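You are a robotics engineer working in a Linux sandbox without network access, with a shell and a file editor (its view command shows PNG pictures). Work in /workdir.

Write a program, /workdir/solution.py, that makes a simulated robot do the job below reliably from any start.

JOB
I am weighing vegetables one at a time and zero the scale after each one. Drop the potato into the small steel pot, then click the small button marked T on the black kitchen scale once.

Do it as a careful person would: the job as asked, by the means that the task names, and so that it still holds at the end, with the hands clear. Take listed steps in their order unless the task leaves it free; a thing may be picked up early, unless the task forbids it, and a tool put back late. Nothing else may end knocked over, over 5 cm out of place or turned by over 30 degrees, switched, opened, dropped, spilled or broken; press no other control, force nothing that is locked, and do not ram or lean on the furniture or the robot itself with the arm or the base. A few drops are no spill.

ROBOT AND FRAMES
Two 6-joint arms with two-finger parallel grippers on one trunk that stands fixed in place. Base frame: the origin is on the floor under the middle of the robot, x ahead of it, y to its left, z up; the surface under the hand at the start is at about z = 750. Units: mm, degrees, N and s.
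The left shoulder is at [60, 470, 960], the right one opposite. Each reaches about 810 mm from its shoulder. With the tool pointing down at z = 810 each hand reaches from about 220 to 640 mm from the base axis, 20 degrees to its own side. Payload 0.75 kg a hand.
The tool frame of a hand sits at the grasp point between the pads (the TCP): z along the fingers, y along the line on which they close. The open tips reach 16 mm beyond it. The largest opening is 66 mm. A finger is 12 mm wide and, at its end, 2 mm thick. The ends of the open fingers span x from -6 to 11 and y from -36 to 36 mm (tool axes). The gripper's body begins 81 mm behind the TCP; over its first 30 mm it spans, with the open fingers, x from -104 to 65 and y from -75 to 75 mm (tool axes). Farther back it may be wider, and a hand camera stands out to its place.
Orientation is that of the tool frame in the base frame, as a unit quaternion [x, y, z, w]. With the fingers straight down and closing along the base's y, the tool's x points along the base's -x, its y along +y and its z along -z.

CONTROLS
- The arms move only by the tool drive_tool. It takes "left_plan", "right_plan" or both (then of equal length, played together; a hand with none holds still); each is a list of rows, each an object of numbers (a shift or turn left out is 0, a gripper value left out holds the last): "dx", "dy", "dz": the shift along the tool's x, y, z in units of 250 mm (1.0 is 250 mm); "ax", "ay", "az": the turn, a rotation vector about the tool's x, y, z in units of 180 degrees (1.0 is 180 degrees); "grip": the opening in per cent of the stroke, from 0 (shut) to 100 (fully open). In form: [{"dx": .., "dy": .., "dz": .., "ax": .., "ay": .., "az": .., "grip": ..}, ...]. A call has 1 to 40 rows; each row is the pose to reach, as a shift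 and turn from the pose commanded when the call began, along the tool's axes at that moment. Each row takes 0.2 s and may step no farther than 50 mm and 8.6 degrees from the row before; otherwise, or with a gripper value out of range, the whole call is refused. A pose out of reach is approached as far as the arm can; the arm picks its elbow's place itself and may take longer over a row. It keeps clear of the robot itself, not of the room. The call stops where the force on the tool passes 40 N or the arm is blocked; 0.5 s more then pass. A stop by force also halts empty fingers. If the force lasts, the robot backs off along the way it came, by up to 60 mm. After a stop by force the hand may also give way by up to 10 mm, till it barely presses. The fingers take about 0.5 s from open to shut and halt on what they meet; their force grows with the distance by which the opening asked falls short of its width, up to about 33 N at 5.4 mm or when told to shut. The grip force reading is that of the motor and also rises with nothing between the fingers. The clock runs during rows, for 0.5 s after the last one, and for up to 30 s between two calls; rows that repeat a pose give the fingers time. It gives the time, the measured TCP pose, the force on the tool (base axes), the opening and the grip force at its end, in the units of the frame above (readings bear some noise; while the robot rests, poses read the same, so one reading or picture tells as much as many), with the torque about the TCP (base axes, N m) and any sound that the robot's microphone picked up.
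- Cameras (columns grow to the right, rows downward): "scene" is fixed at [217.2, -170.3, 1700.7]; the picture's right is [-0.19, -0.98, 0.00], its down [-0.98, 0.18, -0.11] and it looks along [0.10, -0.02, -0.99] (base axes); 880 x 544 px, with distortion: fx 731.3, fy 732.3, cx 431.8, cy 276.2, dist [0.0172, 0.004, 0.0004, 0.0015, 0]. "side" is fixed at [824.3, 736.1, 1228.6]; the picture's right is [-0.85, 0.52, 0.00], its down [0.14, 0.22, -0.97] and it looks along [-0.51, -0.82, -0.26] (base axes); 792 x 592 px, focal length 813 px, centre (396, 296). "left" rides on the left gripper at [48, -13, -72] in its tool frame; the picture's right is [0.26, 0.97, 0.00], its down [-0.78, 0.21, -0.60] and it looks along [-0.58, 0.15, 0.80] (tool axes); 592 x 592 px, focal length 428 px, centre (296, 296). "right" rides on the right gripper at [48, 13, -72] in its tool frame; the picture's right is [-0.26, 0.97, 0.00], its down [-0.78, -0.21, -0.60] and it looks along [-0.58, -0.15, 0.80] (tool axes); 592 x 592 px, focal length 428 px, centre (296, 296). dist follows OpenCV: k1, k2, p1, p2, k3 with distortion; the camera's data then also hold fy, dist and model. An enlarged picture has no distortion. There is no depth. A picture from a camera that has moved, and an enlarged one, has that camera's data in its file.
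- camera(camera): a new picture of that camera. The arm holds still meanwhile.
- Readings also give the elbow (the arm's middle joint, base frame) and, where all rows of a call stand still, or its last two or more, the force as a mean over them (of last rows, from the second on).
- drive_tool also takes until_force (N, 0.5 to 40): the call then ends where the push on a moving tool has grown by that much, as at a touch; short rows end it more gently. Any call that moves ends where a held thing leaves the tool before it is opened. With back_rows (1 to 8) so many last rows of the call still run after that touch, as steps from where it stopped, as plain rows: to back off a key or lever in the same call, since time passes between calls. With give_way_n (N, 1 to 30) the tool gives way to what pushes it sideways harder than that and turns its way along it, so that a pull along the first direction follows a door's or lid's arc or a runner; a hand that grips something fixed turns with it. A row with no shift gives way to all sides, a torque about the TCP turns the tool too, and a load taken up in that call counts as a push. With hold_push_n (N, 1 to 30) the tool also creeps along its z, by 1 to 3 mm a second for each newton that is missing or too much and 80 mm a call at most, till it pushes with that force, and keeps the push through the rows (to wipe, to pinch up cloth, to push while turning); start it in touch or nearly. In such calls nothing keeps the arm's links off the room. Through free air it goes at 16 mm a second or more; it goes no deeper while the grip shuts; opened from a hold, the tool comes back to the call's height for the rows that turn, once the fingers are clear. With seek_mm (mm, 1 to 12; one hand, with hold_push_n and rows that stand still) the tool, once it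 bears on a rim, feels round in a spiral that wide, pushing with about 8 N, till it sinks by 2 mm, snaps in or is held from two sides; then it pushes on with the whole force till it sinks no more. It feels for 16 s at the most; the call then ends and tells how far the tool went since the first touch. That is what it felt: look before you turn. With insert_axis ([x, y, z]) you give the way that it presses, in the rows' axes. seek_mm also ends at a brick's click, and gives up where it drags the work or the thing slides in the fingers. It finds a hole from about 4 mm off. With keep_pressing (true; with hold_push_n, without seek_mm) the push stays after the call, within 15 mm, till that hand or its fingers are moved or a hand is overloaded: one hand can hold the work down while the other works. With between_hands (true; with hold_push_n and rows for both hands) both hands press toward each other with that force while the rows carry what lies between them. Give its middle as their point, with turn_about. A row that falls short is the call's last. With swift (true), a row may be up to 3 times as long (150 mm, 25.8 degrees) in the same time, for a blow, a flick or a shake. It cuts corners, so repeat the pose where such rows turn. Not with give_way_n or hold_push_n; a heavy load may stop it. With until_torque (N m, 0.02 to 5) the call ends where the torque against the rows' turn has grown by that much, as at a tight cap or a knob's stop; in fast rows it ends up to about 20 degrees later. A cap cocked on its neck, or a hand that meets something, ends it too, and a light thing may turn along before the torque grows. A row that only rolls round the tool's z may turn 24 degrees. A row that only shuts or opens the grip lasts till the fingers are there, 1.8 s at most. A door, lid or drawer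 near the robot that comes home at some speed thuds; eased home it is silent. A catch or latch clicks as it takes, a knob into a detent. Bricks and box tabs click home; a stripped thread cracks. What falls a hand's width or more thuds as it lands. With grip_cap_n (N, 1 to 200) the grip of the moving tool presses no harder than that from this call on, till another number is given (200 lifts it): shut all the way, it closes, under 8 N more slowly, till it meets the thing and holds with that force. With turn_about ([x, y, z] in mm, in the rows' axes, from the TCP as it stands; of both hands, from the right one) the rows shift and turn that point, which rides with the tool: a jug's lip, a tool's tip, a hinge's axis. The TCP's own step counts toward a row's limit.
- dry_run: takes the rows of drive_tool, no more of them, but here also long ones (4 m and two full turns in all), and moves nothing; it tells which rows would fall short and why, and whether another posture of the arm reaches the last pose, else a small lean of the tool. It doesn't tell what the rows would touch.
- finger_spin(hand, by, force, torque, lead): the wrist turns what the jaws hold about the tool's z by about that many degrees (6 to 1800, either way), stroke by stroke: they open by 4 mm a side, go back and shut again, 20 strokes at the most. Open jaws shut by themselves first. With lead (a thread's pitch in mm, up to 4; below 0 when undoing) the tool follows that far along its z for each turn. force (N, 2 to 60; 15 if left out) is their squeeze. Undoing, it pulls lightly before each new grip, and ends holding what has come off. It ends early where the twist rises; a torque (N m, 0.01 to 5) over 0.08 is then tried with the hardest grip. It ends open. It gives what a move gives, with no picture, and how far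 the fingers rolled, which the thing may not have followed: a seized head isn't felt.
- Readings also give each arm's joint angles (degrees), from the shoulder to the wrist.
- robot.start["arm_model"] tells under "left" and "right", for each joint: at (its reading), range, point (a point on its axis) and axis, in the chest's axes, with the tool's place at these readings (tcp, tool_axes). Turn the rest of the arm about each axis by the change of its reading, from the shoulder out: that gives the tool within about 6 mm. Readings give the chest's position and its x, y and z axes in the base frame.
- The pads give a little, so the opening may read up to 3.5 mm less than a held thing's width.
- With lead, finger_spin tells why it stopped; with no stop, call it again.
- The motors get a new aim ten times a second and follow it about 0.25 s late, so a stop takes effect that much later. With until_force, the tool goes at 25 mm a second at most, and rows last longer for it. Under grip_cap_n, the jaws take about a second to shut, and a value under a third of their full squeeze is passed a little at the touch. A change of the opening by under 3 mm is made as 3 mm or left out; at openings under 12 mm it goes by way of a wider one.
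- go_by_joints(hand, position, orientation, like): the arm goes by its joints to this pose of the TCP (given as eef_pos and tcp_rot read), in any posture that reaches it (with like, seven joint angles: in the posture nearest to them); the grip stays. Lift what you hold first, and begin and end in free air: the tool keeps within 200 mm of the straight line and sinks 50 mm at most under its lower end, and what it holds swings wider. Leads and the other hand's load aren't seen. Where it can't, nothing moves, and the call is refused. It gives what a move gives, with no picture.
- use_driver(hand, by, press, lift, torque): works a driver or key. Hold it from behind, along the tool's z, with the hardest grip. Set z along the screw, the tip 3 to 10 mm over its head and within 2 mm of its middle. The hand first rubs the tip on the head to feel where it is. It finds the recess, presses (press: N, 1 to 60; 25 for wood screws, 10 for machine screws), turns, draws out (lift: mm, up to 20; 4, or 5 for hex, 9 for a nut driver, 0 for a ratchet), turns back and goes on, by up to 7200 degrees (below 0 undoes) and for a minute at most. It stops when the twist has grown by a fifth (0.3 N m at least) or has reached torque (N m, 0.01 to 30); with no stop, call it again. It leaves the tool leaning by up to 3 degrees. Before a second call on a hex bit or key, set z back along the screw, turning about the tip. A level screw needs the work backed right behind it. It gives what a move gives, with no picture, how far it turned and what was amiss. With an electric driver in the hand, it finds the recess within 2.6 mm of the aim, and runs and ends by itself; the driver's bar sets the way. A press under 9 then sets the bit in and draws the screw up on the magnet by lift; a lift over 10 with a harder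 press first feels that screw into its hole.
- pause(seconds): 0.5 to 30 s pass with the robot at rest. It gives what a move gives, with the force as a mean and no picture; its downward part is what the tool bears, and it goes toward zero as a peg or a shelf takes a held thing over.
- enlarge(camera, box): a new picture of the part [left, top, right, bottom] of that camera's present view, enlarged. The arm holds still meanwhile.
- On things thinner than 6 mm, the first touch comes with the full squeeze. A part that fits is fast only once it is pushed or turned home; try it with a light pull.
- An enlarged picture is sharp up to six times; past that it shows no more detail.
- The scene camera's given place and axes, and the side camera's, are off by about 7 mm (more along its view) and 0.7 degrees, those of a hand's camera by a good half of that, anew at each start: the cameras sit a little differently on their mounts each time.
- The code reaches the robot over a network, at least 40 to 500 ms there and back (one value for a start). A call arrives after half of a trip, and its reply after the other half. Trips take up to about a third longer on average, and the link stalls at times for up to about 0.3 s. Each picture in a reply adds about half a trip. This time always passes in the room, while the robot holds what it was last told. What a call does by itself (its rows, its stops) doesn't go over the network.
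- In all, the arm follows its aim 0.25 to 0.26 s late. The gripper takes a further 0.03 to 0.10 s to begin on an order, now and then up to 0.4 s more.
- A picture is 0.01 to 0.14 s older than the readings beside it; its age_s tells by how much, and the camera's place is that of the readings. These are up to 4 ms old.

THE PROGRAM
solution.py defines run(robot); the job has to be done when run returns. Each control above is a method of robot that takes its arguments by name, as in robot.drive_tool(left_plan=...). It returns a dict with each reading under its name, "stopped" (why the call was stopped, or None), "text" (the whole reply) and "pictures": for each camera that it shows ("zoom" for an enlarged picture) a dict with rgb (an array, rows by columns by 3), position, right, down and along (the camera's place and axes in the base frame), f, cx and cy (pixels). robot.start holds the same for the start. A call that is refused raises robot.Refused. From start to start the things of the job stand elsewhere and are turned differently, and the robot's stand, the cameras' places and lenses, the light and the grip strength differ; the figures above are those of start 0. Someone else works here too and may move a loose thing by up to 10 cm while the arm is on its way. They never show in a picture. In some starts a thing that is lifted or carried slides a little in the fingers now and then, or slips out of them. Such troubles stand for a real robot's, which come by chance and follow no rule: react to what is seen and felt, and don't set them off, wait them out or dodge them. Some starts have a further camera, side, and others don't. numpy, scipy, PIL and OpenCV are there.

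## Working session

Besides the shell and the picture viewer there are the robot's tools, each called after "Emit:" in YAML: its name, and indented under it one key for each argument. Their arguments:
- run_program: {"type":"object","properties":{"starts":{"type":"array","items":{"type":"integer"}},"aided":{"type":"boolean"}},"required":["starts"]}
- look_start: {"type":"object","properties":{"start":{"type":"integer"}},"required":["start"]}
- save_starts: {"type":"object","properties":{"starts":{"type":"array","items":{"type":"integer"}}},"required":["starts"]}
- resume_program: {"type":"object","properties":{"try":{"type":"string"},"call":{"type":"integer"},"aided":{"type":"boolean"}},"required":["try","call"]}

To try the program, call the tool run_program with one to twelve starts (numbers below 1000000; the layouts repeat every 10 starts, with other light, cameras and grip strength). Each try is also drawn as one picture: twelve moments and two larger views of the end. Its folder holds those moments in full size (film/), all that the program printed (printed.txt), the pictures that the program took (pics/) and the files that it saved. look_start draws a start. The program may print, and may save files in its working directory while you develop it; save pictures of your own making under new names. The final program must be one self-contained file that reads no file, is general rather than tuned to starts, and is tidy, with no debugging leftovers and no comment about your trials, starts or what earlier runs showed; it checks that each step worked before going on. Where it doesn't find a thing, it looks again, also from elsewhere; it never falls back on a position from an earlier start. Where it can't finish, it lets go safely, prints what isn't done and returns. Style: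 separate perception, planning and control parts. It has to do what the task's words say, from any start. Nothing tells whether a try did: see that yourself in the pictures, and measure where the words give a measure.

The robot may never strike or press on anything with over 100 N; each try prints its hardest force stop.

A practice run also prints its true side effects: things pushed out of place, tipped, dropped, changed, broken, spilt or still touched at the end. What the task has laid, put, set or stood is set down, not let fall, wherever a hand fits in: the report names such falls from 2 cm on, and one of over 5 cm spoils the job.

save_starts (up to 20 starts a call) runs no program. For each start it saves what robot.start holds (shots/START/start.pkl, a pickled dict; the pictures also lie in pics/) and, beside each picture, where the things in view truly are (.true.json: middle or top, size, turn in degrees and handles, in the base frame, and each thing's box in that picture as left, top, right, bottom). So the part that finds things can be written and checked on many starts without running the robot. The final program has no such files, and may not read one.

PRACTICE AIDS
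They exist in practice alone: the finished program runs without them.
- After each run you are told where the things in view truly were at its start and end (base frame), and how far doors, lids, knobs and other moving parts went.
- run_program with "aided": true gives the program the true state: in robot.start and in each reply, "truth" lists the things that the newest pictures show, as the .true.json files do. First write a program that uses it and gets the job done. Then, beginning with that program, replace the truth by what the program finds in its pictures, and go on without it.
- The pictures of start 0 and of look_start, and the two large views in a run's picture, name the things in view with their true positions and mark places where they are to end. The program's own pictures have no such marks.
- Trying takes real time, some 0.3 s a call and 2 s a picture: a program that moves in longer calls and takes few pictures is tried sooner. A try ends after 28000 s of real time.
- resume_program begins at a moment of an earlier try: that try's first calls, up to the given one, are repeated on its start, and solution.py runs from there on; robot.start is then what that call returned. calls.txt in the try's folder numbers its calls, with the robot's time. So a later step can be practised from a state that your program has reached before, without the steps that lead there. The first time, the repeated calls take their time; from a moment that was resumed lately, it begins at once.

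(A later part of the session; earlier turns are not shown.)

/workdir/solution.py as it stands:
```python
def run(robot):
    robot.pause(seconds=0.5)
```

Emit:
resume_program:
  try: "018_start57"
  call: 50

```text
start 57: the program ran to its end; ended at 80 s after 1 calls; force stops 0; side effects: none; picture: runs/020_start57/film.png
truly, at the start (base frame, mm): potato middle [488.0, 56.0, 772.0], turned 8.0 degrees; small steel pot middle [438.0, -110.0, 808.0], turned -90.0 degrees; kitchen scale tare button middle [334.0, -165.0, 769.0], slid to -0.0 (shut 0.0, open 2.0); spice mill crank middle [566.0, -150.0, 909.0], turned to 0.0 degrees (shut 0.0, open 360.0); kitchen scale middle [420.0, -110.0, 759.0], turned -90.0 degrees; box spice mill middle [630.0, -150.0, 816.0], turned 180.0 degrees; spice mill drawer middle [630.0, -128.0, 774.0], slid to 0.0 (shut 0.0, open 70.0); steel plate middle [530.0, -390.0, 762.0], turned 102.0 degrees; steel bowl middle [580.0, -440.0, 773.0], turned 157.0 degrees
truly, at the end (base frame, mm): potato middle [450.0, -114.0, 794.0], turned 20.0 degrees; small steel pot middle [441.0, -111.0, 808.0], turned -91.0 degrees; kitchen scale tare button middle [334.0, -165.0, 769.0], slid to -0.0 (shut 0.0, open 2.0); spice mill crank middle [566.0, -150.0, 909.0], turned to 0.0 degrees (shut 0.0, open 360.0); kitchen scale middle [420.0, -110.0, 759.0], turned -90.0 degrees; box spice mill middle [630.0, -150.0, 816.0], turned 180.0 degrees; spice mill drawer middle [630.0, -128.0, 774.0], slid to 0.0 (shut 0.0, open 70.0); steel plate middle [530.0, -390.0, 762.0], turned 102.0 degrees; jar lid middle [790.0, -210.0, 811.0], turned -99.0 degrees; plastic jar middle [790.0, -210.0, 783.0], turned -99.0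 degrees; steel bowl middle [580.0, -440.0, 773.0], turned 157.0 degrees; orange middle [790.0, 55.0, 789.0], turned 180.0 degrees
truly, parts that move: kitchen scale tare button slides from 0 (shut) to 2 (open) mm: -0 at the start, -0 to -0 on the way, -0 at the end; spice mill crank turns from 0 (shut) to 360 (open) degrees: 0 at the start, 0 to 0 on the way, 0 at the end; spice mill drawer slides from 0 (shut) to 70 (open) mm: 0 at the start, 0 to 0 on the way, 0 at the end
```

```bash
cd /workdir && ls dev && cat dev/build.sh && diff dev/p4_before_close_look.txt dev/p4_job.py; wc -l dev/p*.py
```

```text
L.sh
S.sh
base.py
build.sh
col.py
col_fing.py
ev_case.py
ev_case2.py
ev_case3.py
ev_fing.py
ev_hand.py
ev_moved.py
ev_plan.py
ev_pot.py
ev_pot2.py
ev_scene.py
fing.py
fing2.py
fit0.py
fr.py
fr2.py
fr3.py
geo.py
hv.py
kin.py
logs.py
m_a.png
m_b.png
m_left.png
m_right.png
mont.py
old.py
p1_perception.py
p2_planning.py
p3_control.py
p4_before_close_look.txt
p4_job.py
pcol.py
potstats.npy
prog.py
pshape.py
pshape2.py
pshape3.py
rec.py
sab.py
show.py
showlog.py
t.py
v.png
#!/bin/bash
cd /workdir
cat dev/p1_perception.py dev/p2_planning.py dev/p3_control.py dev/p4_job.py > dev/prog.py
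cp dev/prog.py solution.py
[ "$1" = dev ] && cat dev/rec.py >> solution.py
[ -n "$2" ] && sed "s/@MODE@/$2/" dev/sab.py >> solution.py
python -c "import sys; sys.path.insert(0,'/workdir'); sys.dont_write_bytecode=True; import solution" && wc -l solution.py
123c123
<     def track_pot(self, view):
---
>     def track_pot(self, view, span=130):
125c125
<         pot = find_pot(view, self.world.pot, 130)
---
>         pot = find_pot(view, self.world.pot, span)
198c198
<         def look(_):
---
>         def look(stage):
200c200,202
<             if not self.track_pot(arm.look()):
---
>             if stage == 2:
>                 self.track_pot(arm.look(), span=15)
>             elif not self.track_pot(arm.look()):
203c205
<         goal = self.close_in(arm, lambda: plan_release(self.world, arm.model, arm.pose, opening()), look, (90,))
---
>         goal = self.close_in(arm, lambda: plan_release(self.world, arm.model, arm.pose, opening()), look, (90, 52))
   687 dev/p1_perception.py
   321 dev/p2_planning.py
   123 dev/p3_control.py
   364 dev/p4_job.py
    21 dev/pcol.py
  1495 dev/prog.py
    31 dev/pshape.py
    13 dev/pshape2.py
    24 dev/pshape3.py
  3079 total
```

```bash
cd /workdir && cat dev/p4_job.py
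```

```text
# ======================================================================================
# The job
# ======================================================================================

ATTEMPTS = 14
SAME_PLACE = 15.0
HELD_WIDTHS = (30.0, 62.0)
PRESS_CLEARANCE = 12.0
LOWEST_SCALE_TOP_Z = SCALE_TOP_Z - 7.0
PRESS_OVERTRAVELS = (7.0, 12.0, 17.0, 24.0)

# Where a hand waits, clear of the scene camera's view, and where it looks from, as (x, y, z, yaw).
PARKING = {"left": (330, 380, 1050, -35), "right": (330, -380, 1050, 35)}
LOOKOUTS = (("right", (380, -170, 1060, 0)), ("right", (280, -130, 1070, 30)),
            ("left", (300, 120, 1050, -20)), ("right", PARKING["right"]),
            ("right", (450, -300, 1030, 100)), ("left", (480, 220, 1030, -110)),
            ("right", (300, -200, 1070, -50)))


def upright(x, y, z, yaw):
    return Pose(np.array([x, y, z], float), turn(yaw * UP) @ FINGERS_DOWN)


class Job:
    def __init__(self, robot):
        self.robot = robot
        self.arms = {hand: Arm(robot, hand) for hand in ("left", "right")}
        self.world = World()
        self.pot_from_above = None
        self.sighting, self.leeway = None, SAME_PLACE
        self.grasp = None
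        self.setbacks = []
        self.presses = 0
        self.pushed = self.dropped = self.clicked = False

    # ---- getting about ---------------------------------------------------------------

    def withdraw(self, arm):
        """Draw the hand back along its fingers till it is above the pot."""
        if is_low(arm.pose):
            arm.move(hover_over(arm.pose), 1.5 * GENTLE_ROW_SHIFT)

    def travel(self, arm, goal):
        self.withdraw(arm)
        if np.linalg.norm(arm.pose.position - goal.position) > 12 or misalignment(arm.pose, goal) > 1:
            for stop in plan_route(self.world, arm.model, arm.joints, goal):
                arm.move(stop)

    def park(self, arm):
        self.travel(arm, upright(*PARKING[arm.hand]))
        if not self.holds(arm):
            arm.set_opening(FULL_OPENING)

    def close_in(self, arm, plan, look, distances):
        """Near a planned pose by stages, looking and planning anew at each; gives that pose."""
        def planned():
            goal, _ = plan()
            if goal is None:
                raise NoRoom(f"the {arm.hand} hand has no room or reach for its next step")
            return goal

        goal, stage = planned(), 0
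        for _ in range(len(distances) + 7):
            if stage == 0:
                self.travel(arm, hover_over(goal))
            else:
                arm.move(goal.backed(distances[stage - 1]), GENTLE_ROW_SHIFT, tolerance=4.0)
            look(stage)
            goal = planned()
            off = misalignment(arm.pose, goal)
            stage = stage + 1 if off < 1 else min(stage, 1) if off < 2 else 0
            if stage > len(distances):
                return goal
        raise Setback(f"the {arm.hand} hand could not line up with its goal")

    # ---- keeping track of things -----------------------------------------------------

    def scene_view(self):
        view = View(self.robot.camera(camera="scene")["pictures"]["scene"])
        for arm in self.arms.values():
            for hull in arm.hulls():
                view = view.without_hull(hull)
        return view

    def survey(self):
        """Stand back and find everything anew; what the scene camera misses, the hands look for.

        After the same setback twice, they also look for the potato themselves.
        """
        for arm in self.arms.values():
            self.park(arm)
        if not any(map(self.holds, self.arms.values())):
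            self.grasp = None
        want_potato = not self.dropped and self.grasp is None
        found = World()

        def complete():
            potato_known = found.potato is not None or found.potato_in_pot or not want_potato
            return potato_known and found.scale is not None

        stuck = len(self.setbacks) > 1 and self.setbacks[-1].args == self.setbacks[-2].args
        recognise(self.scene_view(), found, want_potato and not stuck)
        self.pot_from_above = found.pot
        if found.mill is None:
            found.mill = self.world.mill
        for count, (hand, place) in enumerate(LOOKOUTS):
            if complete() and (found.mill is not None or count > 1):
                break
            arm = self.arms[hand]
            self.travel(arm, upright(*place))
            recognise(arm.look(), found, want_potato)
            self.park(arm)
        if not complete():
            raise Setback("the potato, the pot or the scale is nowhere to be seen")

        self.world = found
        if self.sighting is not None and found.potato and gap(self.sighting, found.potato.position) < 50:
            self.world.shift(self.sighting - found.potato.position)
        self.sighting = None

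    def track_pot(self, view, span=130):
        """Update the pot from a view if it shows there; tells whether it does."""
        pot = find_pot(view, self.world.pot, span)
        if pot is not None:
            self.world.pot = pot
        return pot is not None

    def check_pot_from_above(self):
        """Watch the pot with the scene camera, for when the hand's own camera can't see it."""
        if self.pot_from_above is not None:
            pot = find_pot_from_afar(self.scene_view(), self.pot_from_above, 130)
            if pot is not None and gap(pot, self.pot_from_above) > SAME_PLACE:
                raise Setback("the pot has been moved")

    # ---- the potato ------------------------------------------------------------------

    def holds(self, arm):
        return self.grasp is not None and HELD_WIDTHS[0] < arm.opening < HELD_WIDTHS[1]

    def check_hold(self, arm):
        if not self.holds(arm):
            self.grasp = None
            raise Setback("the potato is not in the fingers")

    def track_potato(self, view):
        """Update the potato from a view. A small offset is the cameras' error and shifts everything;
        a large one may be the potato's own move, which only a new survey can tell."""
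        seen = find_potato(view, self.world.resting_z)
        if seen is None:
            raise Setback("the potato is not under the hand")
        if gap(seen.position, self.world.potato.position) > self.leeway:
            self.sighting, self.leeway = seen.position, self.leeway + 10
            raise Setback("the potato is off its expected place")
        self.world.shift(seen.position - self.world.potato.position)
        resting = self.world.resting_z(seen.position)
        height = np.clip(seen.position[2], resting - 3, resting + 4)
        end_on = abs(unit(self.world.potato.local(view.position))[0]) > 0.45
        self.world.potato = Pose(np.r_[seen.position[:2], height], (self.world.potato if end_on else seen).rotation)

    def pick_up(self, arm):
        def look(stage):
            view = arm.look()
            self.track_potato(view)
            if stage < 3 and not self.track_pot(view):
                self.check_pot_from_above()

        grasp = self.close_in(arm, lambda: plan_grasp(self.world, arm.model, arm.pose), look, (75, 34, 0))
        if np.linalg.norm(arm.pose.position - grasp.position) > 5:
            arm.move(grasp, GENTLE_ROW_SHIFT, tolerance=4.0)
        self.grasp, self.leeway = arm.pose, SAME_PLACE
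        arm.set_opening(0)
        if not self.holds(arm):
            arm.set_opening(FULL_OPENING)
            self.grasp = None
            raise Setback("the fingers missed the potato")
        self.withdraw(arm)
        self.check_hold(arm)

    def set_down(self, arm):
        """Put the held potato back on the table, within the right hand's reach."""
        goal, _ = plan_set_down(self.world, arm.model, arm.pose, self.grasp, self.arms["right"].model.shoulder)
        goal = goal or self.grasp
        self.travel(arm, hover_over(goal))
        self.check_hold(arm)
        arm.move(goal.backed(50), GENTLE_ROW_SHIFT)
        self.check_hold(arm)
        arm.move(goal, GENTLE_ROW_SHIFT / 2, tolerance=5.0)
        arm.set_opening(FULL_OPENING)
        self.grasp = None
        self.withdraw(arm)

    def drop_in_pot(self, arm):
        def opening():
            return float(np.clip(arm.opening + 8, 56, FULL_OPENING))

        def look(stage):
            self.check_hold(arm)
            if stage == 2:
                self.track_pot(arm.look(), span=15)
            elif not self.track_pot(arm.look()):
                raise Setback("the pot is not under the hand")

        goal = self.close_in(arm, lambda: plan_release(self.world, arm.model, arm.pose, opening()), look, (90, 52))
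        arm.move(goal, GENTLE_ROW_SHIFT, tolerance=6.0)
        self.check_hold(arm)
        arm.set_opening(opening())
        self.grasp = None
        self.withdraw(arm)
        arm.set_opening(FULL_OPENING)
        view = arm.look()
        if not (self.track_pot(view) and shows_potato_in_pot(view, self.world.pot)):
            raise Setback("the potato does not show in the pot")
        self.dropped = True

    def fetching_arm(self):
        """The right arm, which also reaches the pot, unless the left one has a far better grasp."""
        costs = {hand: plan_grasp(self.world, arm.model, arm.pose)[1] for hand, arm in self.arms.items()}
        if min(costs.values()) == np.inf:
            raise NoRoom("neither hand has room to grasp the potato")
        return self.arms["right" if costs["right"] < costs["left"] + 8 else "left"]

    def bring_potato(self):
        arm = next(filter(self.holds, self.arms.values()), None)
        if arm is None:
            arm = self.fetching_arm()
            self.pick_up(arm)
        if arm.hand == "left":
            self.set_down(arm)
        else:
            self.drop_in_pot(arm)

    # ---- the pot, should it stand in the way -----------------------------------------

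    def pot_blocks(self):
        """Whether the hands keep lacking room, and a single short push of the pot would make some."""
        arm = self.arms["right"]
        cramped = sum(isinstance(setback, NoRoom) for setback in self.setbacks) > 1
        if not cramped or self.pushed or self.grasp is not None:
            return False
        return plan_push(self.world, arm.model, arm.pose)[0] is not None

    def push_pot(self):
        arm = self.arms["right"]

        def look(_):
            pot = find_pot(arm.look(), self.world.pot, 45)
            if pot is None:
                raise Setback("the pot is not before the hand")
            self.world.shift(pot - self.world.pot)

        start = self.close_in(arm, lambda: plan_push(self.world, arm.model, arm.pose), look, (35,))
        arm.move(start, GENTLE_ROW_SHIFT, tolerance=4.0)
        self.pushed = True
        arm.move(start.shifted(-(PUSH_RUN_UP + PUSH_LENGTH) * start.rotation[:, 0]), GENTLE_ROW_SHIFT / 2)
        arm.move(start, GENTLE_ROW_SHIFT)

    # ---- the button ------------------------------------------------------------------

    def track_scale(self, view, span, yaw_span):
        """Update the scale and the pot from a view; tells whether each of them shows."""
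        pot = find_pot(view, self.world.pot, 130)
        view = view.without_hull(pot_hull(self.world.pot if pot is None else pot))
        scale = find_scale(view, self.world.scale, span, yaw_span)
        if scale is not None:
            self.world.shift(scale.place(BUTTON_TOP) - self.world.scale.place(BUTTON_TOP))
            self.world.scale = scale
        if pot is not None:
            self.world.pot = pot
        return scale is not None, pot is not None

    def read_display(self, arm):
        """Whether the display shows zero, read from over the button or from aside; None if unreadable."""
        for yaw in (None, 35, 85):
            if yaw is not None:
                self.travel(arm, upright(*self.world.scale.place([-110, -50, 190]), self.world.scale.yaw + yaw))
            view = arm.look()
            if self.track_scale(view, 30, 6)[0]:
                zero = display_reads_zero(view.without_hull(pot_hull(self.world.pot)), self.world.scale)
                if zero is not None:
                    return zero
        return None

    def press(self, arm):
        """Line the shut fingers up over the T button and tap it, each time a little deeper."""
        def look(stage):
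            button_shows, pot_shows = self.track_scale(arm.look(), *((110, 24) if stage == 0 else (15, 3)))
            if not button_shows:
                raise Setback("the T button is not under the hand")
            self.world.scale.position[2] = max(self.world.scale.position[2], LOWEST_SCALE_TOP_Z)
            if not pot_shows:
                self.check_pot_from_above()
            if stage == 1:
                arm.set_opening(0)

        goal = self.close_in(arm, lambda: plan_press(self.world, arm.model, arm.pose, PRESS_CLEARANCE), look, (62, 28))
        arm.move(goal, GENTLE_ROW_SHIFT, tolerance=2.5)
        if not arm.just_clicked:
            depth = arm.pose.position[2] - goal.position[2] + PRESS_CLEARANCE + PRESS_OVERTRAVELS[self.presses]
            self.presses += 1
            arm.tap(depth)

    def click_button(self):
        """Any click on the way to the button counts, so that it is never pressed a second time."""
        arm = self.arms["right"]
        earlier_clicks = arm.clicks
        try:
            self.press(arm)
        finally:
            self.clicked = arm.clicks > earlier_clicks
        self.withdraw(arm)
        arm.set_opening(FULL_OPENING)
        zero = self.read_display(arm)
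        if self.clicked and zero is False:
            print("The T button clicked, but the display does not show zero.")
        self.clicked = self.clicked or zero is True
        if not self.clicked:
            raise Setback("the T button did not click")

    # ---- the whole -------------------------------------------------------------------

    def attempt(self):
        """Look at the table as it is now and go on from there."""
        self.survey()
        self.dropped = self.dropped or self.world.potato_in_pot
        if self.pot_blocks():
            self.push_pot()
            self.survey()
        if not self.dropped:
            self.bring_potato()
        if self.dropped:
            self.click_button()

    def work(self):
        for _ in range(ATTEMPTS):
            try:
                self.attempt()
            except (Setback, self.robot.Refused) as setback:
                self.setbacks.append(setback)
                print(f"Looking again: {setback}.")
            if self.clicked or self.presses == len(PRESS_OVERTRAVELS):
                return

    def finish(self):
        """Set down what is still held and clear the hands away."""
        for arm in self.arms.values():
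            for step in (self.set_down, self.park) if self.holds(arm) else (self.park,):
                try:
                    step(arm)
                except (Setback, self.robot.Refused) as setback:
                    print(f"While clearing away: {setback}.")


def run(robot):
    job = Job(robot)
    job.work()
    job.finish()
    if not job.dropped:
        print("Not done: the potato is not in the pot, so the T button was left alone.")
    elif not job.clicked:
        print("Not done: the potato is in the pot, but the T button is not clicked.")
    else:
        print("Done: the potato is in the pot and the T button was clicked once.")
```

```bash
cd /workdir && cp dev/p4_before_close_look.txt dev/p4_job.py && dev/build.sh && sed -n 1,360p dev/p1_perception.py
```

```text
1493 solution.py
"""Drop the potato into the steel pot, then click the kitchen scale's T button once.

The file has five parts: models, perception, planning, control and the job.
Lengths are in mm, angles in degrees and places in the base frame unless said otherwise.
"""
import copy
import itertools
from dataclasses import dataclass

import cv2
import numpy as np
from scipy.optimize import least_squares
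from scipy.spatial import cKDTree
from scipy.spatial.transform import Rotation

# ======================================================================================
# Models: the shapes of the things and of the hand
# ======================================================================================

TABLE_Z = 750.0
WORK_CENTRE, WORK_SPAN, POT_SPAN = np.array([450.0, -50.0]), 400.0, 310.0
STAND_FRONT_X, STAND_TOP_Z = 185.0, 836.0

POTATO_HALF, POTATO_HEIGHT = np.array([36.0, 23.0, 23.0]), 44.0
POT_RIM_RADIUS, POT_MOUTH_RADIUS = 77.3, 63.8
POT_HEIGHT = 80.0
MILL_RADIUS, MILL_BOWL_Z, MILL_TOP_Z = 95.0, TABLE_Z + 125.0, TABLE_Z + 190.0
TRAY_TOP_Z = TABLE_Z + 75.0

# The scale's frame lies in the middle of its top; x points from the display to the far end.
SCALE_HALF, SCALE_CORNER, SCALE_HEIGHT = np.array([110.0, 85.0]), 20.0, 18.0
DISPLAY_CENTRE, DISPLAY_HALF = np.array([-86.0, 0.0, 0.0]), np.array([12.0, 30.0])
BUTTON_TOP, BUTTON_RADIUS = np.array([-86.0, -55.0, 3.0]), 9.0
SCALE_TOP_Z = TABLE_Z + SCALE_HEIGHT
POT_RIM_Z = SCALE_TOP_Z + POT_HEIGHT

# The hand, in its tool frame.
FULL_OPENING = 66.0
TIP_X, TIP_Z, TIP_HALF_WIDTH, TIP_THICKNESS = 3.8, 16.0, 4.7, 3.2
FINGER_SPREAD, FINGER_FLARE = 0.36, 0.43
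WRIST_BACK = 200.0
CAMERA_PLACE = {"left": np.array([48.0, -13.0, -72.0]), "right": np.array([48.0, 13.0, -72.0])}
MOUNT_DOUBT = np.array([6.0, 6.0, 12.0, 0.6, 0.6, 0.6])
HAND_BOXES = (((-24, -75, -102), (26, 75, -72)),      # rail
              ((-120, -27, -145), (-30, 27, -93)),    # housing
              ((30, -25, -90), (65, 25, -66)),        # camera
              ((-35, -35, -235), (35, 35, -102)))     # wrist

UP = np.array([0.0, 0.0, 1.0])
FINGERS_DOWN = np.diag([-1.0, 1.0, -1.0])


@dataclass
class Pose:
    position: np.ndarray
    rotation: np.ndarray

    @property
    def yaw(self):
        return np.degrees(np.arctan2(self.rotation[1, 0], self.rotation[0, 0]))

    def place(self, points):
        """Points of this frame, given in the base frame."""
        return np.asarray(points) @ self.rotation.T + self.position

    def local(self, points):
        """Points of the base frame, given in this frame."""
        return (np.asarray(points) - self.position) @ self.rotation

    def shifted(self, shift):
        return Pose(self.position + shift, self.rotation)

    def backed(self, distance):
        """The tool pose drawn back along the fingers."""
        return self.shifted(-distance * self.rotation[:, 2])


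def turn(rotation_vector):
    return Rotation.from_rotvec(rotation_vector, degrees=True).as_matrix()


def turn_between(first, second):
    """The rotation vector, in base axes, that takes one orientation to another."""
    return Rotation.from_matrix(second @ first.T).as_rotvec(degrees=True)


def unit(vectors):
    return vectors / np.linalg.norm(vectors, axis=-1, keepdims=True)


def gap(first, second):
    """The level distance between two places."""
    return float(np.linalg.norm(np.asarray(first)[:2] - np.asarray(second)[:2]))


def lattice(*axes):
    return np.stack(np.meshgrid(*axes, indexing="ij"), axis=-1)


def circle(centre, radius, count):
    angles = np.linspace(0, 2 * np.pi, count, endpoint=False)
    return centre + radius * np.stack([np.cos(angles), np.sin(angles), np.zeros(count)], axis=1)


def circle_outline(centre, radius, count, steel_side=0):
    """An outline is an array of rows: a point, the edge's level normal there, and the side
    on which bright steel lies (1 along the normal, -1 against it, 0 neither)."""
    return np.c_[circle(centre, radius, count), circle(0, 1, count), np.full(count, steel_side)]


def box_outline(centre, half, corner, step):
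    rows = []
    for side in (-1, 1):
        rows += [[side * half[0], y, 0, side, 0, 0, 0]
                 for y in np.arange(corner - half[1], half[1] - corner + 0.1, step)]
        rows += [[x, side * half[1], 0, 0, side, 0, 0]
                 for x in np.arange(corner - half[0], half[0] - corner + 0.1, step)]
    return np.array(rows, float) + np.r_[centre, np.zeros(4)]


def finger_points(side, opening, heights):
    """Points round one finger at the given heights over its tip, in the tool frame."""
    points = []
    for height in heights:
        half_width = TIP_HALF_WIDTH + FINGER_SPREAD * min(height, 62.0)
        outer = TIP_THICKNESS + FINGER_FLARE * min(height, 56.0)
        inner = 0.1 * min(height, 56.0)
        points += [[TIP_X + across * half_width, side * (opening / 2 + depth), TIP_Z - height]
                   for across in (-1, 0, 1) for depth in (inner, outer)]
    return np.array(points)


def hand_points(hand, opening, from_height=0):
    """Points on the fingers, on the hand's body and along its camera's sight of the tips."""
    points = [finger_points(side, opening, np.arange(from_height, 90, 9.0)) for side in (-1, 1)]
    for low, high in HAND_BOXES:
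        across = [np.linspace(low[k], high[k], (high[k] - low[k]) // 18 + 2) for k in (0, 1)]
        points.append(lattice(*across, (low[2], high[2])).reshape(-1, 3))
    points.append(np.linspace(CAMERA_PLACE[hand], [TIP_X, 0, TIP_Z], 9)[:-2])
    return np.vstack(points)


def pot_hull(rim):
    return np.vstack([circle(rim, POT_RIM_RADIUS + 2, 24), circle(rim - POT_HEIGHT * UP, POT_MOUTH_RADIUS + 2, 24)])


HAND_CORNERS = np.vstack([lattice(*zip(low, high)).reshape(-1, 3) for low, high in HAND_BOXES])
HELD_POTATO = np.vstack([circle((TIP_X, 0, 0), POTATO_HALF[0] + 4, 16), [TIP_X, 0, POTATO_HALF[0] + 4]])
LIP_OUTLINE = circle_outline(0, POT_RIM_RADIUS, 96, steel_side=-1)
MOUTH_OUTLINE = circle_outline(0, POT_MOUTH_RADIUS, 32, steel_side=1)
RIM_OUTLINE = np.vstack([LIP_OUTLINE, MOUTH_OUTLINE])
CASE_OUTLINE = box_outline((0, 0, -1), SCALE_HALF, SCALE_CORNER, 6.5)
DISPLAY_OUTLINE = box_outline(DISPLAY_CENTRE, DISPLAY_HALF, 3.0, 3.0)
BUTTON_OUTLINE = circle_outline(BUTTON_TOP - UP, BUTTON_RADIUS, 16)
SCALE_OUTLINE = np.vstack([CASE_OUTLINE, DISPLAY_OUTLINE, BUTTON_OUTLINE])


# ======================================================================================
# Perception: from pictures to the places of things
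# ======================================================================================

class View:
    """A picture with its camera's geometry, its colour measures and its unblocked part."""

    def __init__(self, picture):
        self.position = np.array(picture["position"], float)
        self.axes = np.array([picture["right"], picture["down"], picture["along"]], float)
        self.focal = np.array([picture["f"], picture.get("fy", picture["f"])], float)
        self.centre = np.array([picture["cx"], picture["cy"]], float) - 0.5
        self.distortion = np.array(picture.get("dist", np.zeros(5)), float)

        smooth = cv2.GaussianBlur(np.asarray(picture["rgb"], np.float32), (0, 0), 1.0)
        red, green, blue = cv2.split(np.log(smooth + 8))
        self.grey = smooth.mean(axis=2)
        self.redness = red - green
        yellow = green - blue - 0.85 * self.redness
        wood = (self.redness > 0.1) & (self.grey > 60) & (np.abs(yellow) < 0.16)
        self.yellowness = yellow - (np.percentile(yellow[wood], 30) if wood.mean() > 0.03 else -0.03)
        soft = np.log(smooth + 25)
        self.shade = np.dstack([soft.mean(axis=2), 2 * (soft[..., 0] - soft[..., 2])])
        self.steeliness = self.shade[..., 0] - 0.5 * self.shade[..., 1]
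        self.clear = np.zeros(self.grey.shape, np.float32)
        self.clear[3:-3, 3:-3] = 1

    def project(self, points):
        """Pixels of points; those behind the camera land far outside the picture."""
        seen = (np.asarray(points) - self.position) @ self.axes.T
        depth = np.maximum(seen[..., 2], 1e-3)
        x, y = np.clip(seen[..., 0] / depth, -20, 20), np.clip(seen[..., 1] / depth, -20, 20)
        k1, k2, p1, p2, k3 = self.distortion
        r2 = np.minimum(x * x + y * y, 1.0)
        radial = 1 + r2 * (k1 + r2 * (k2 + r2 * k3))
        bent = np.stack([x * radial + 2 * p1 * x * y + p2 * (r2 + 2 * x * x),
                         y * radial + 2 * p2 * x * y + p1 * (r2 + 2 * y * y)], axis=-1)
        return self.centre + self.focal * bent

    def rays(self, pixels):
        normalised = (np.asarray(pixels, float).reshape(-1, 1, 2) - self.centre) / self.focal
        straight = cv2.undistortPoints(normalised, np.eye(3), self.distortion).reshape(-1, 2)
        return unit(np.c_[straight, np.ones(len(straight))] @ self.axes)

    def on_level(self, pixels, z):
        """Where the rays of pixels meet the height z; rays that miss it end far away."""
        rays = self.rays(pixels)
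        return self.position + rays * (z - self.position[2]) / np.minimum(rays[:, 2:], -1e-3)

    def pixels_per_mm(self, point):
        return self.focal[0] / np.linalg.norm(point - self.position)

    def sample(self, image, points):
        return sample_pixels(image, self.project(points))

    def sees(self, points):
        return self.sample(self.clear, points) > 0.99

    def moved(self, shift):
        view = copy.copy(self)
        view.position = self.position + shift
        return view

    def remounted(self, error):
        """This view with its camera shifted along (error[:3]) and turned about (error[3:]) its own axes."""
        view = self.moved(error[:3] @ self.axes)
        view.axes = turn(error[3:]).T @ self.axes
        return view

    def without(self, mask):
        view = copy.copy(self)
        view.clear = self.clear * (cv2.dilate(mask.astype(np.uint8), np.ones((7, 7))) == 0)
        return view

    def without_hull(self, points):
        """This view with the silhouette of a convex body blocked out."""
        ahead = points[(points - self.position) @ self.axes[2] > 1.0]
        mask = np.zeros(self.grey.shape, np.uint8)
        if len(ahead) >= 3:
            cv2.fillConvexPoly(mask, cv2.convexHull(self.project(ahead).astype(np.int32)), 1)
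        return self.without(mask)


def sample_pixels(image, pixels):
    grid = pixels.reshape(-1, pixels.shape[-2], 2).astype(np.float32)
    values = cv2.remap(image, grid, None, cv2.INTER_LINEAR, borderMode=cv2.BORDER_REPLICATE)
    return values.reshape(pixels.shape[:-1] + image.shape[2:])


def edge_normals(view, points, tangents):
    """The pixels of points on an edge, and the edge's normals in the picture."""
    pixels = view.project(points)
    along = unit(view.project(points + 0.2 * tangents) - pixels + 1e-9)
    return pixels, np.stack([-along[:, 1], along[:, 0]], axis=1)


def blobs(mask, least_area):
    """The connected parts of a mask, each as a mask."""
    count, labels, stats, _ = cv2.connectedComponentsWithStats(mask.astype(np.uint8))
    return [labels == k for k in range(1, count) if stats[k, cv2.CC_STAT_AREA] >= least_area]


def blob_border(blob):
    borders, _ = cv2.findContours(blob.astype(np.uint8), cv2.RETR_EXTERNAL, cv2.CHAIN_APPROX_NONE)
    return max(borders, key=len)[:, 0].astype(float)


def opened(mask, size):
    return cv2.morphologyEx(mask.astype(np.uint8), cv2.MORPH_OPEN, np.ones((size, size))) > 0


def in_work_area(point):
    return np.abs(point[:2] - WORK_CENTRE).max() < WORK_SPAN and point[0] > STAND_FRONT_X - 30


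# ---- the hand's own camera -----------------------------------------------------------

def fingertip_silhouette():
    """Points and tangents along the edges of the open fingers, as a hand's camera sees them."""
    near, far, half = TIP_X + TIP_HALF_WIDTH, TIP_X - TIP_HALF_WIDTH, FULL_OPENING / 2
    outer_corner = np.array([near, half + TIP_THICKNESS, TIP_Z])
    inner_corner = np.array([far, half, TIP_Z])
    edges = ((outer_corner + 22 * np.array([0.2, FINGER_FLARE, -1]), outer_corner, 12),
             (np.array([near, half, TIP_Z]), inner_corner, 6),
             (inner_corner, inner_corner + 30 * np.array([-FINGER_SPREAD, 0.1, -1]), 14))
    points, tangents = [], []
    for side, (start, end, count) in itertools.product((-1, 1), edges):
        mirror = np.array([1, side, 1])
        points += list(np.linspace(start, end, count + 2)[1:-1] * mirror)
        tangents += [side * unit(end - start) * mirror] * count
    return np.array(points), np.array(tangents)


def find_mount_error(view, tool, brightest):
    """How far a hand's camera sits off its given pose, told by the open fingers.

    brightest is the pixelwise maximum of the camera's pictures, in which the fingers stay
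    dark while all that passes behind them turns bright. Gives the error, as View.remounted
    takes it, and the share of the fingers' edges that bear it out.
    """
    points, tangents = fingertip_silhouette()
    points, tangents = tool.place(points), tangents @ tool.rotation.T
    light = np.log(brightest + 30)
    _, normals = edge_normals(view, points, tangents)

    sideways = np.arange(-15.0, 15.1, 1.25)
    shifts = lattice(sideways, sideways, np.arange(-27.0, 27.1, 1.5)).reshape(-1, 3)
    pixels = view.project(points - (shifts @ view.axes)[:, None])
    contrast = sample_pixels(light, pixels + 4 * normals) - sample_pixels(light, pixels - 4 * normals)
    error = np.r_[shifts[np.clip(contrast, -0.8, 0.8).mean(axis=1).argmax()], np.zeros(3)]

    for reach in (8, 5, 3):
        steps = np.arange(-reach, reach + 0.1, 0.25)
        probes = view.remounted(error).project(points)[:, None] + steps[:, None] * normals[:, None]
        profile = sample_pixels(light, probes)
        rise = profile[:, 4:] - profile[:, :-4]
        edges = probes[np.arange(len(points)), rise.argmax(axis=1) + 2]
        marked = rise.max(axis=1) > 0.05

        def misses(trial):
            across = ((view.remounted(trial).project(points) - edges) * normals).sum(axis=1)
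            return np.r_[across * marked, trial / MOUNT_DOUBT]

        fit = least_squares(misses, error, loss="soft_l1")
        error = fit.x
    return error, float(np.mean(marked & (np.abs(fit.fun[:len(points)]) < 1.2)))


class Mount:
    """A hand camera's true seat on the hand, learnt from its pictures of the open fingers."""

    def __init__(self, view, tool):
        self.view, self.tool = view, tool
        self.brightest = np.zeros_like(view.grey)
        self.error, self.trust = np.zeros(6), 0.5

    def learn(self, view):
        self.brightest = np.maximum(self.brightest, view.grey)
        error, trust = find_mount_error(self.view, self.tool, self.brightest)
        if trust > self.trust - 0.05:
            self.error, self.trust = error, max(trust, self.trust)


def without_fingers(view, tool, opening):
    for side in (-1, 1):
        view = view.without_hull(tool.place(finger_points(side, opening, (-1, 56, 62, 75))))
    return view


# ---- flat outlines: the pot's rim and the scale's top --------------------------------

def match_outline(view, outline, centre, span, yaws, cell, count):
    """Likely level poses of an outline within span of centre, by the directions of edges."""
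    half = int(np.linalg.norm(outline[:, :2], axis=1).max() / cell) + 3
    reach = int(span / cell)
    axis = cell * np.arange(-reach - half, reach + half + 1)
    plane = centre + lattice(axis, axis, [0.0])[:, :, 0]
    seen = cv2.erode(view.sees(plane).astype(np.float32), np.ones((3, 3)))
    signed = outline[:, 6].any()
    image = view.sample(view.steeliness if signed else view.shade, plane)
    dx, dy = np.gradient(np.atleast_3d(cv2.GaussianBlur(image, (0, 0), 1.0)), axis=(0, 1))
    energy = (dx * dx + dy * dy).sum(axis=2, keepdims=True) + 0.025 ** 2
    if signed:
```

```bash
cd /workdir && sed -n 360,690p dev/p1_perception.py
```

```text
    if signed:
        field = np.dstack([dx, dy]) / np.sqrt(energy)
    else:
        field = np.dstack([(dx * dx - dy * dy).sum(axis=2), 2 * (dx * dy).sum(axis=2)]) / energy
    field = (field * seen[..., None]).astype(np.float32)

    scores = []
    for yaw in yaws:
        rotation = turn(yaw * UP)
        cells = np.round(outline[:, :3] @ rotation.T / cell)[:, :2].astype(int) + half
        nx, ny, _ = (outline[:, 3:6] @ rotation.T).T
        expected = np.c_[nx, ny] * outline[:, 6:] if signed else np.c_[nx * nx - ny * ny, 2 * nx * ny]
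        stamp = np.zeros((2 * half + 1, 2 * half + 1, 3), np.float32)
        np.add.at(stamp, tuple(cells.T), np.c_[expected, np.ones(len(nx))])
        agreement = cv2.matchTemplate(field, stamp[..., :2].copy(), cv2.TM_CCORR)
        visible = cv2.matchTemplate(seen, stamp[..., 2].copy(), cv2.TM_CCORR)
        scores.append(agreement / (visible + 0.25 * len(outline)))
    scores = np.array(scores)

    poses, blank = [], int(9 / cell)
    for _ in range(count):
        k, i, j = np.unravel_index(scores.argmax(), scores.shape)
        if scores[k, i, j] < 0.15:
            break
        poses.append(Pose(centre + cell * np.array([i - reach, j - reach, 0.0]), turn(yaws[k] * UP)))
        alike = np.abs((np.asarray(yaws) - yaws[k] + 180) % 360 - 180) < 20
        scores[alike, max(i - blank, 0):i + blank + 1, max(j - blank, 0):j + blank + 1] = 0
    return poses


def trace_edges(view, outline, pose, reach):
    """For each point of an outline, the best edge within reach pixels across it.

    Gives the edges' pixels, the normals, their distances (infinite where there is no
    edge) and which points are in view.
    """
    points = pose.place(outline[:, :3])
    pixels, normals = edge_normals(view, points, np.cross(UP, outline[:, 3:6]) @ pose.rotation.T)
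    along = normals[:, None, ::-1] * [1, -1]
    steps = np.arange(-reach - 0.5, reach + 0.6, 0.5)
    probes = pixels[:, None] + steps[:, None] * normals[:, None]

    def slope(direction):
        signed = outline[:, 6].any()
        image = view.steeliness if signed else view.shade
        rise = (sample_pixels(image, probes + direction) - sample_pixels(image, probes - direction)) / 2
        return rise * outline[:, 6:] if signed else np.linalg.norm(rise, axis=-1)

    across, sideways = np.maximum(slope(normals[:, None]), 0), np.abs(slope(along))
    inner = across[:, 1:-1]
    peaks = (inner >= across[:, :-2]) & (inner >= across[:, 2:]) & (inner > 0.012)
    peaks &= inner > 2 * sideways[:, 1:-1]
    merit = peaks * np.sqrt(inner) * np.exp(-(steps[1:-1] / reach) ** 2)
    best = merit.argmax(axis=1) + 1
    in_view = view.sees(points)
    distances = np.where(peaks.any(axis=1) & in_view, np.abs(steps[best]), np.inf)
    return probes[np.arange(len(points)), best], normals, distances, in_view


def fit_outline(view, outline, guess, height_doubt):
    """The pose near a level guess that lays an outline on the picture's edges."""
    prior = np.diag(2 / np.array([40.0, 40.0, height_doubt, 1.5, 1.5, 15.0])) ** 2
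    scale = view.pixels_per_mm(guess.position)

    def pose_for(change):
        return Pose(guess.position + change[:3], turn(change[3:]) @ guess.rotation)

    change = np.zeros(6)
    for reach in np.maximum(scale * np.array([6.0, 5.0, 3.5, 2.0, 1.5]), 2.5):
        edges, normals, distances, _ = trace_edges(view, outline, pose_for(change), reach)
        found = np.isfinite(distances)
        trials = change + 0.01 * np.eye(7, 6, -1)
        pixels = np.array([view.project(pose_for(trial).place(outline[found, :3])) for trial in trials])
        misses = ((pixels - edges[found]) * normals[found]).sum(axis=2) / max(reach / 4, 1.0)
        slopes, step = (misses[1:] - misses[0]) / 0.01, np.zeros(6)
        for leeway in (3.0, 2.0, 1.5, 1.0, 1.0, 1.0):
            weighted = slopes / (1 + ((misses[0] + step @ slopes) / leeway) ** 2)
            step = -np.linalg.solve(weighted @ slopes.T + prior, weighted @ misses[0] + prior @ change)
        change = change + step
    return pose_for(change)


def support(view, outline, pose):
    """The share of an outline's visible points that lie on edges, and the share in view."""
    reach = max(1.2 * view.pixels_per_mm(pose.position), 1.5)
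    _, _, distances, in_view = trace_edges(view, outline, pose, reach)
    return np.isfinite(distances).sum() / max(in_view.sum(), 1), in_view.mean()


# ---- the pot -------------------------------------------------------------------------

def shows_steel_flange(view, rim):
    """Whether a rim is seen steeply enough to tell, and looks like bright steel."""
    flange = rim.place(circle(0, (POT_RIM_RADIUS + POT_MOUTH_RADIUS) / 2, 48))
    steel = (view.sample(view.redness, flange) < 0.14) & (view.sample(view.grey, flange) > 90)
    shown = view.sees(flange)
    return unit(view.position - rim.position)[2] > 0.35 and (steel & shown).sum() > 0.6 * shown.sum()


def find_pot(view, near, span):
    """The middle of the pot's rim within span of near, or None.

    A short piece of the rim will do only if it lies where the pot is expected.
    """
    view, near = view.without(potato_colour(view)), np.r_[near[:2], POT_RIM_Z]
    guesses = [guess for rise in (0, -7, 7)
               for guess in match_outline(view, RIM_OUTLINE, near + rise * UP, span, [0.0], 1.5 + span / 800, 3)]
    best, best_merit = None, 0.0
    for guess in guesses + [Pose(near, np.eye(3))]:
        rim = fit_outline(view, RIM_OUTLINE, guess, 5.0)
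        share, seen = support(view, LIP_OUTLINE, rim)
        evidence = share * seen + np.prod(support(view, MOUTH_OUTLINE, rim))
        least_evidence, least_share = (0.15, 0.78) if gap(rim.position, near) < 20 else (0.3, 0.85)
        enough = evidence > least_evidence and share > least_share - 0.25 * seen
        merit = share ** 2 * evidence * np.exp(-((rim.position[2] - POT_RIM_Z) / 10) ** 2)
        if enough and merit > best_merit and in_work_area(rim.position) and shows_steel_flange(view, rim):
            best, best_merit = rim.position, merit
    return best


# ---- the scale, its button and its display -------------------------------------------

def shows_grey_case(view, pose):
    """Whether the visible part of a case's top is an even grey or black, with redder wood round it."""
    top = lattice(np.linspace(-100, 100, 15), np.linspace(-75, 75, 12), [0.0]).reshape(-1, 3)
    around = CASE_OUTLINE[:, :3] + 14 * CASE_OUTLINE[:, 3:6]
    inside, outside = (view.sample(view.redness, points)[view.sees(points)]
                       for points in (pose.place(top), pose.place(around)))
    if min(len(inside), len(outside)) < 15:
        return False
    tone = np.median(inside)
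    even, framed = np.mean(np.abs(inside - tone) < 0.09), np.mean(outside > tone + 0.06)
    return abs(tone - 0.04) < 0.14 and even > 0.75 and framed > 0.75


def find_scale_case(view, pot):
    """The pose of the scale under or beside the pot, or None; the controls tell its ends apart."""
    view, centre = view.without_hull(pot_hull(pot)), np.r_[pot[:2], SCALE_TOP_Z]
    controls = np.vstack([DISPLAY_OUTLINE, BUTTON_OUTLINE, BUTTON_OUTLINE])
    best, best_merit = None, 0.0
    for guess in match_outline(view, CASE_OUTLINE, centre, 230, np.arange(0, 180, 4.0), 2.5, 12):
        case = fit_outline(view, CASE_OUTLINE, guess, 2.0)
        share, seen = support(view, CASE_OUTLINE, case)
        if share > 0.5 and seen > 0.4 and shows_grey_case(view, case):
            for half_turn in (0, 180):
                pose = Pose(case.position, turn((case.yaw + half_turn) * UP))
                merit = share * seen + 0.5 * np.prod(support(view, controls, pose)) + 0.1 * pose.rotation[0, 0]
                if merit > best_merit:
                    best, best_merit = pose, merit
    return best


def match_letter(view, scale):
    """The middle of the white T near the button's place on a scale, and how well it matches."""
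    cell, reach = 0.25, 16
    letter_axis = np.arange(-6.0, 6.01, cell)
    x, y = np.meshgrid(letter_axis, letter_axis, indexing="ij")
    letter = ((np.abs(y) < 0.9) & (np.abs(x) < 4.5)) | ((np.abs(y) < 3.75) & (np.abs(x - 3.65) < 0.85))
    blur = 1.3 / view.pixels_per_mm(scale.place(BUTTON_TOP)) / cell
    letter = cv2.GaussianBlur(letter.astype(np.float32), (0, 0), blur)

    axis = np.arange(-6.0 - reach * cell, 6.01 + reach * cell, cell)
    patch = view.sample(view.grey, scale.place(BUTTON_TOP + lattice(axis, axis, [0.0])[:, :, 0]))
    scores = cv2.matchTemplate(patch, letter, cv2.TM_CCOEFF_NORMED)
    i, j = np.unravel_index(scores.argmax(), scores.shape)
    return scale.place(BUTTON_TOP + cell * np.array([i - reach, j - reach, 0.0])), float(scores[i, j])


def find_scale(view, near, span, yaw_span):
    """The scale's pose near a guess, pinned at its T button; None unless the button shows."""
    button_outline = SCALE_OUTLINE - np.r_[BUTTON_TOP[:2], np.zeros(5)]
    outline = button_outline[np.linalg.norm(button_outline[:, :2], axis=1) < 150]
    centre = near.place(BUTTON_TOP * [1, 1, 0])
    yaws = near.yaw + np.arange(-yaw_span, yaw_span + 0.1, 3.0)
    best, best_merit = None, 0.0
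    for guess in match_outline(view, outline, centre, span, yaws, 1.5, 3):
        pose = fit_outline(view, outline, guess, 5.0)
        scale = Pose(pose.place(-BUTTON_TOP * [1, 1, 0]), pose.rotation)
        if not view.sees(scale.place(BUTTON_TOP)[None])[0]:
            continue
        letter, likeness = match_letter(view, scale)
        case, display, button = (support(view, part, scale)[0]
                                 for part in (CASE_OUTLINE, DISPLAY_OUTLINE, BUTTON_OUTLINE))
        if likeness > 0.7 and max(case, display) > 0.35:
            scale = scale.shifted(letter - scale.place(BUTTON_TOP))
        elif not (button > 0.6 and case > 0.4 and max(case, display) > 0.6):
            continue
        merit = 2 * likeness + case + display + button
        if merit > best_merit:
            best, best_merit = Pose(scale.place(BUTTON_TOP), turn(scale.yaw * UP)), merit
    return None if best is None else Pose(best.place(-BUTTON_TOP), best.rotation)


def display_reads_zero(view, scale):
    """True for the short text of zero, False for the long one of a weight, None if unreadable."""
    columns = np.arange(-28.0, 28.1, 0.5)
    panel = scale.place(DISPLAY_CENTRE + lattice(np.arange(-9.0, 10.1, 0.5), columns, [0.0])[:, :, 0])
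    grey = view.sample(view.grey, panel)
    paper = cv2.morphologyEx(grey, cv2.MORPH_CLOSE, np.ones((13, 13)))
    ink = (1 - grey / (paper + 1))[4:-4].mean(axis=0)
    legible = view.sees(panel).all(axis=0) & (paper.min(axis=0) > 45)

    def inks(bands):
        chosen = [(columns > low) & (columns < high) for low, high in bands]
        return [ink[band].mean() for band in chosen if legible[band].all()]

    middle, ends = inks([(-13, -4), (3, 13)]), inks([(-24, -17), (17, 24)])
    if ends and max(ends) > 0.06:
        return False
    if ends and middle and min(middle) > 0.07 and max(ends) < 0.3 * min(middle):
        return True
    return None


# ---- the potato ----------------------------------------------------------------------

def potato_colour(view, level=0.13):
    """The pixels of a potato's dull yellow, apart from wood, greens, brass and oranges."""
    vivid = cv2.dilate(opened(view.yellowness > 0.6, 5).astype(np.uint8), np.ones((7, 7))) > 0
    return opened((view.yellowness > level) & (view.redness > -0.06) & (view.grey > 25) & ~vivid, 5)


def fit_potato(view, border, guess):
    """The level pose whose ellipsoid touches the rays of a border, and how far it misses."""
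    rays = view.rays(border)

    def pose_for(values):
        return Pose(values[:3], turn(values[3] * UP))

    def misses(values):
        pose, half = pose_for(values), POTATO_HALF + values[[4, 5, 5]]
        eye, looks = pose.local(view.position) / half, unit(rays @ pose.rotation / half)
        off = (np.linalg.norm(np.cross(eye, looks), axis=1) - 1) * POTATO_HALF[1]
        doubts = [(values[2] - guess[2]) / 3.5, values[4] / 2.5, values[5] / 3.0]
        return np.r_[off * np.sqrt(30 / len(off)), doubts]

    limits = np.array([np.inf] * 4 + [8.0, 7.0])
    fits = [least_squares(misses, np.r_[guess, yaw, 0, 0], bounds=(-limits, limits), loss="soft_l1", max_nfev=20)
            for yaw in (0.0, 90.0)]
    fit = min(fits, key=lambda one: one.cost)
    miss = np.abs(fit.fun[:-3]).mean() * np.sqrt(len(rays) / 30)
    return pose_for(fit.x), miss + 0.4 * np.abs(fit.fun[-3:]).max()


def find_potato(view, rest_z):
    """The potato's pose (x along its length), or None. rest_z tells its height at a place."""
    best, best_miss = None, 2.4
    unblocked = cv2.erode(view.clear, np.ones((5, 5)))
    for level in (0.13, 0.09, 0.19):
        for blob in blobs(potato_colour(view, level) & (view.clear > 0), 120):
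            around = (cv2.dilate(blob.astype(np.uint8), np.ones((13, 13))) > 0) & ~blob
            if not max(np.median(view.yellowness[around]), 0.16) < np.median(view.yellowness[blob]) < 0.42:
                continue
            border = blob_border(blob)
            middle = border.mean(axis=0)
            guess = view.on_level(middle, rest_z(view.on_level(middle, TABLE_Z + 40)[0]))[0]
            area = blob.sum() / view.pixels_per_mm(guess) ** 2 / (np.pi * POTATO_HALF[0] * POTATO_HALF[1])
            free = sample_pixels(unblocked, border) > 0.99
            if not in_work_area(guess) or not 0.35 < area < 2.5 or free.mean() < 0.5:
                continue
            border = border[free]
            pose, miss = fit_potato(view, border[::len(border) // 80 + 1], guess)
            if miss < best_miss:
                best, best_miss = pose, miss
        if best_miss < 1.2:
            break
    return best


def shows_potato_in_pot(view, rim):
    """Whether a fair part of the pot's mouth has the potato's colour."""
    mouth = np.vstack([circle(rim, radius, int(radius)) for radius in np.arange(4, POT_MOUTH_RADIUS - 2, 4)])
    coloured = potato_colour(view, 0.16) & (view.redness > 0.05) & (view.clear > 0)
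    return view.sample(coloured.astype(np.float32), mouth).mean() > 0.03


# ---- things to keep clear of ---------------------------------------------------------

def green_colour(view):
    return opened((view.redness < -0.2) & (view.yellowness > 0.4) & (view.clear > 0), 3)


def find_trays(view):
    """Level places covered by green things, such as the fruit tray, or None."""
    rows, columns = np.nonzero(green_colour(view)[::3, ::3])
    if len(rows) == 0:
        return None
    return view.on_level(3 * np.c_[columns, rows], (TABLE_Z + TRAY_TOP_Z) / 2)[:, :2]


def find_mill(view):
    """The middle of the spice mill's brass bowl, or None."""
    oranges = cv2.dilate(opened(view.yellowness > 0.78, 3).astype(np.uint8), np.ones((11, 11))) > 0
    brass = opened((view.yellowness > 0.47) & (view.redness > 0.15) & (view.clear > 0) & ~oranges, 3)
    bridged = cv2.morphologyEx(brass.astype(np.uint8), cv2.MORPH_CLOSE, np.ones((21, 21)))
    for blob in sorted(blobs(bridged, 300), key=lambda one: -one.sum()):
        level = view.on_level(blob_border(blob), MILL_BOWL_Z)[:, :2]
        centre, radius = cv2.minEnclosingCircle(level.astype(np.float32))
        if 33 < radius < 85 and in_work_area(np.array(centre)):
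            return np.array(centre)
    return None


def find_pot_from_afar(view, near, span):
    """Like find_pot, with the rim at its height on the scale, which a far camera can't measure."""
    pot = find_pot(view, near, span)
    return None if pot is None else view.on_level(view.project(pot), POT_RIM_Z)[0]


def recognise(view, world, want_potato):
    """Add to a world the things that it lacks and a view shows.

    The pot ties the views together; it counts as sure once the scale is found with it.
    """
    pot = find_pot_from_afar(view, WORK_CENTRE, POT_SPAN)
    if pot is not None and world.pot is not None and gap(pot, world.pot) < 60:
        view, pot = view.moved(world.pot - pot), world.pot
    elif pot is not None and world.scale is None:
        world.pot = pot
    if world.scale is None and world.pot is not None:
        world.scale = find_scale_case(view, world.pot)
    if world.mill is None:
        world.mill = find_mill(view)
    if world.trays is None:
        world.trays = find_trays(view)
    if want_potato and world.potato is None and not world.potato_in_pot:
        world.potato_in_pot = pot is not None and shows_potato_in_pot(view, pot)
        world.potato = None if world.potato_in_pot else find_potato(view, world.resting_z)
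```

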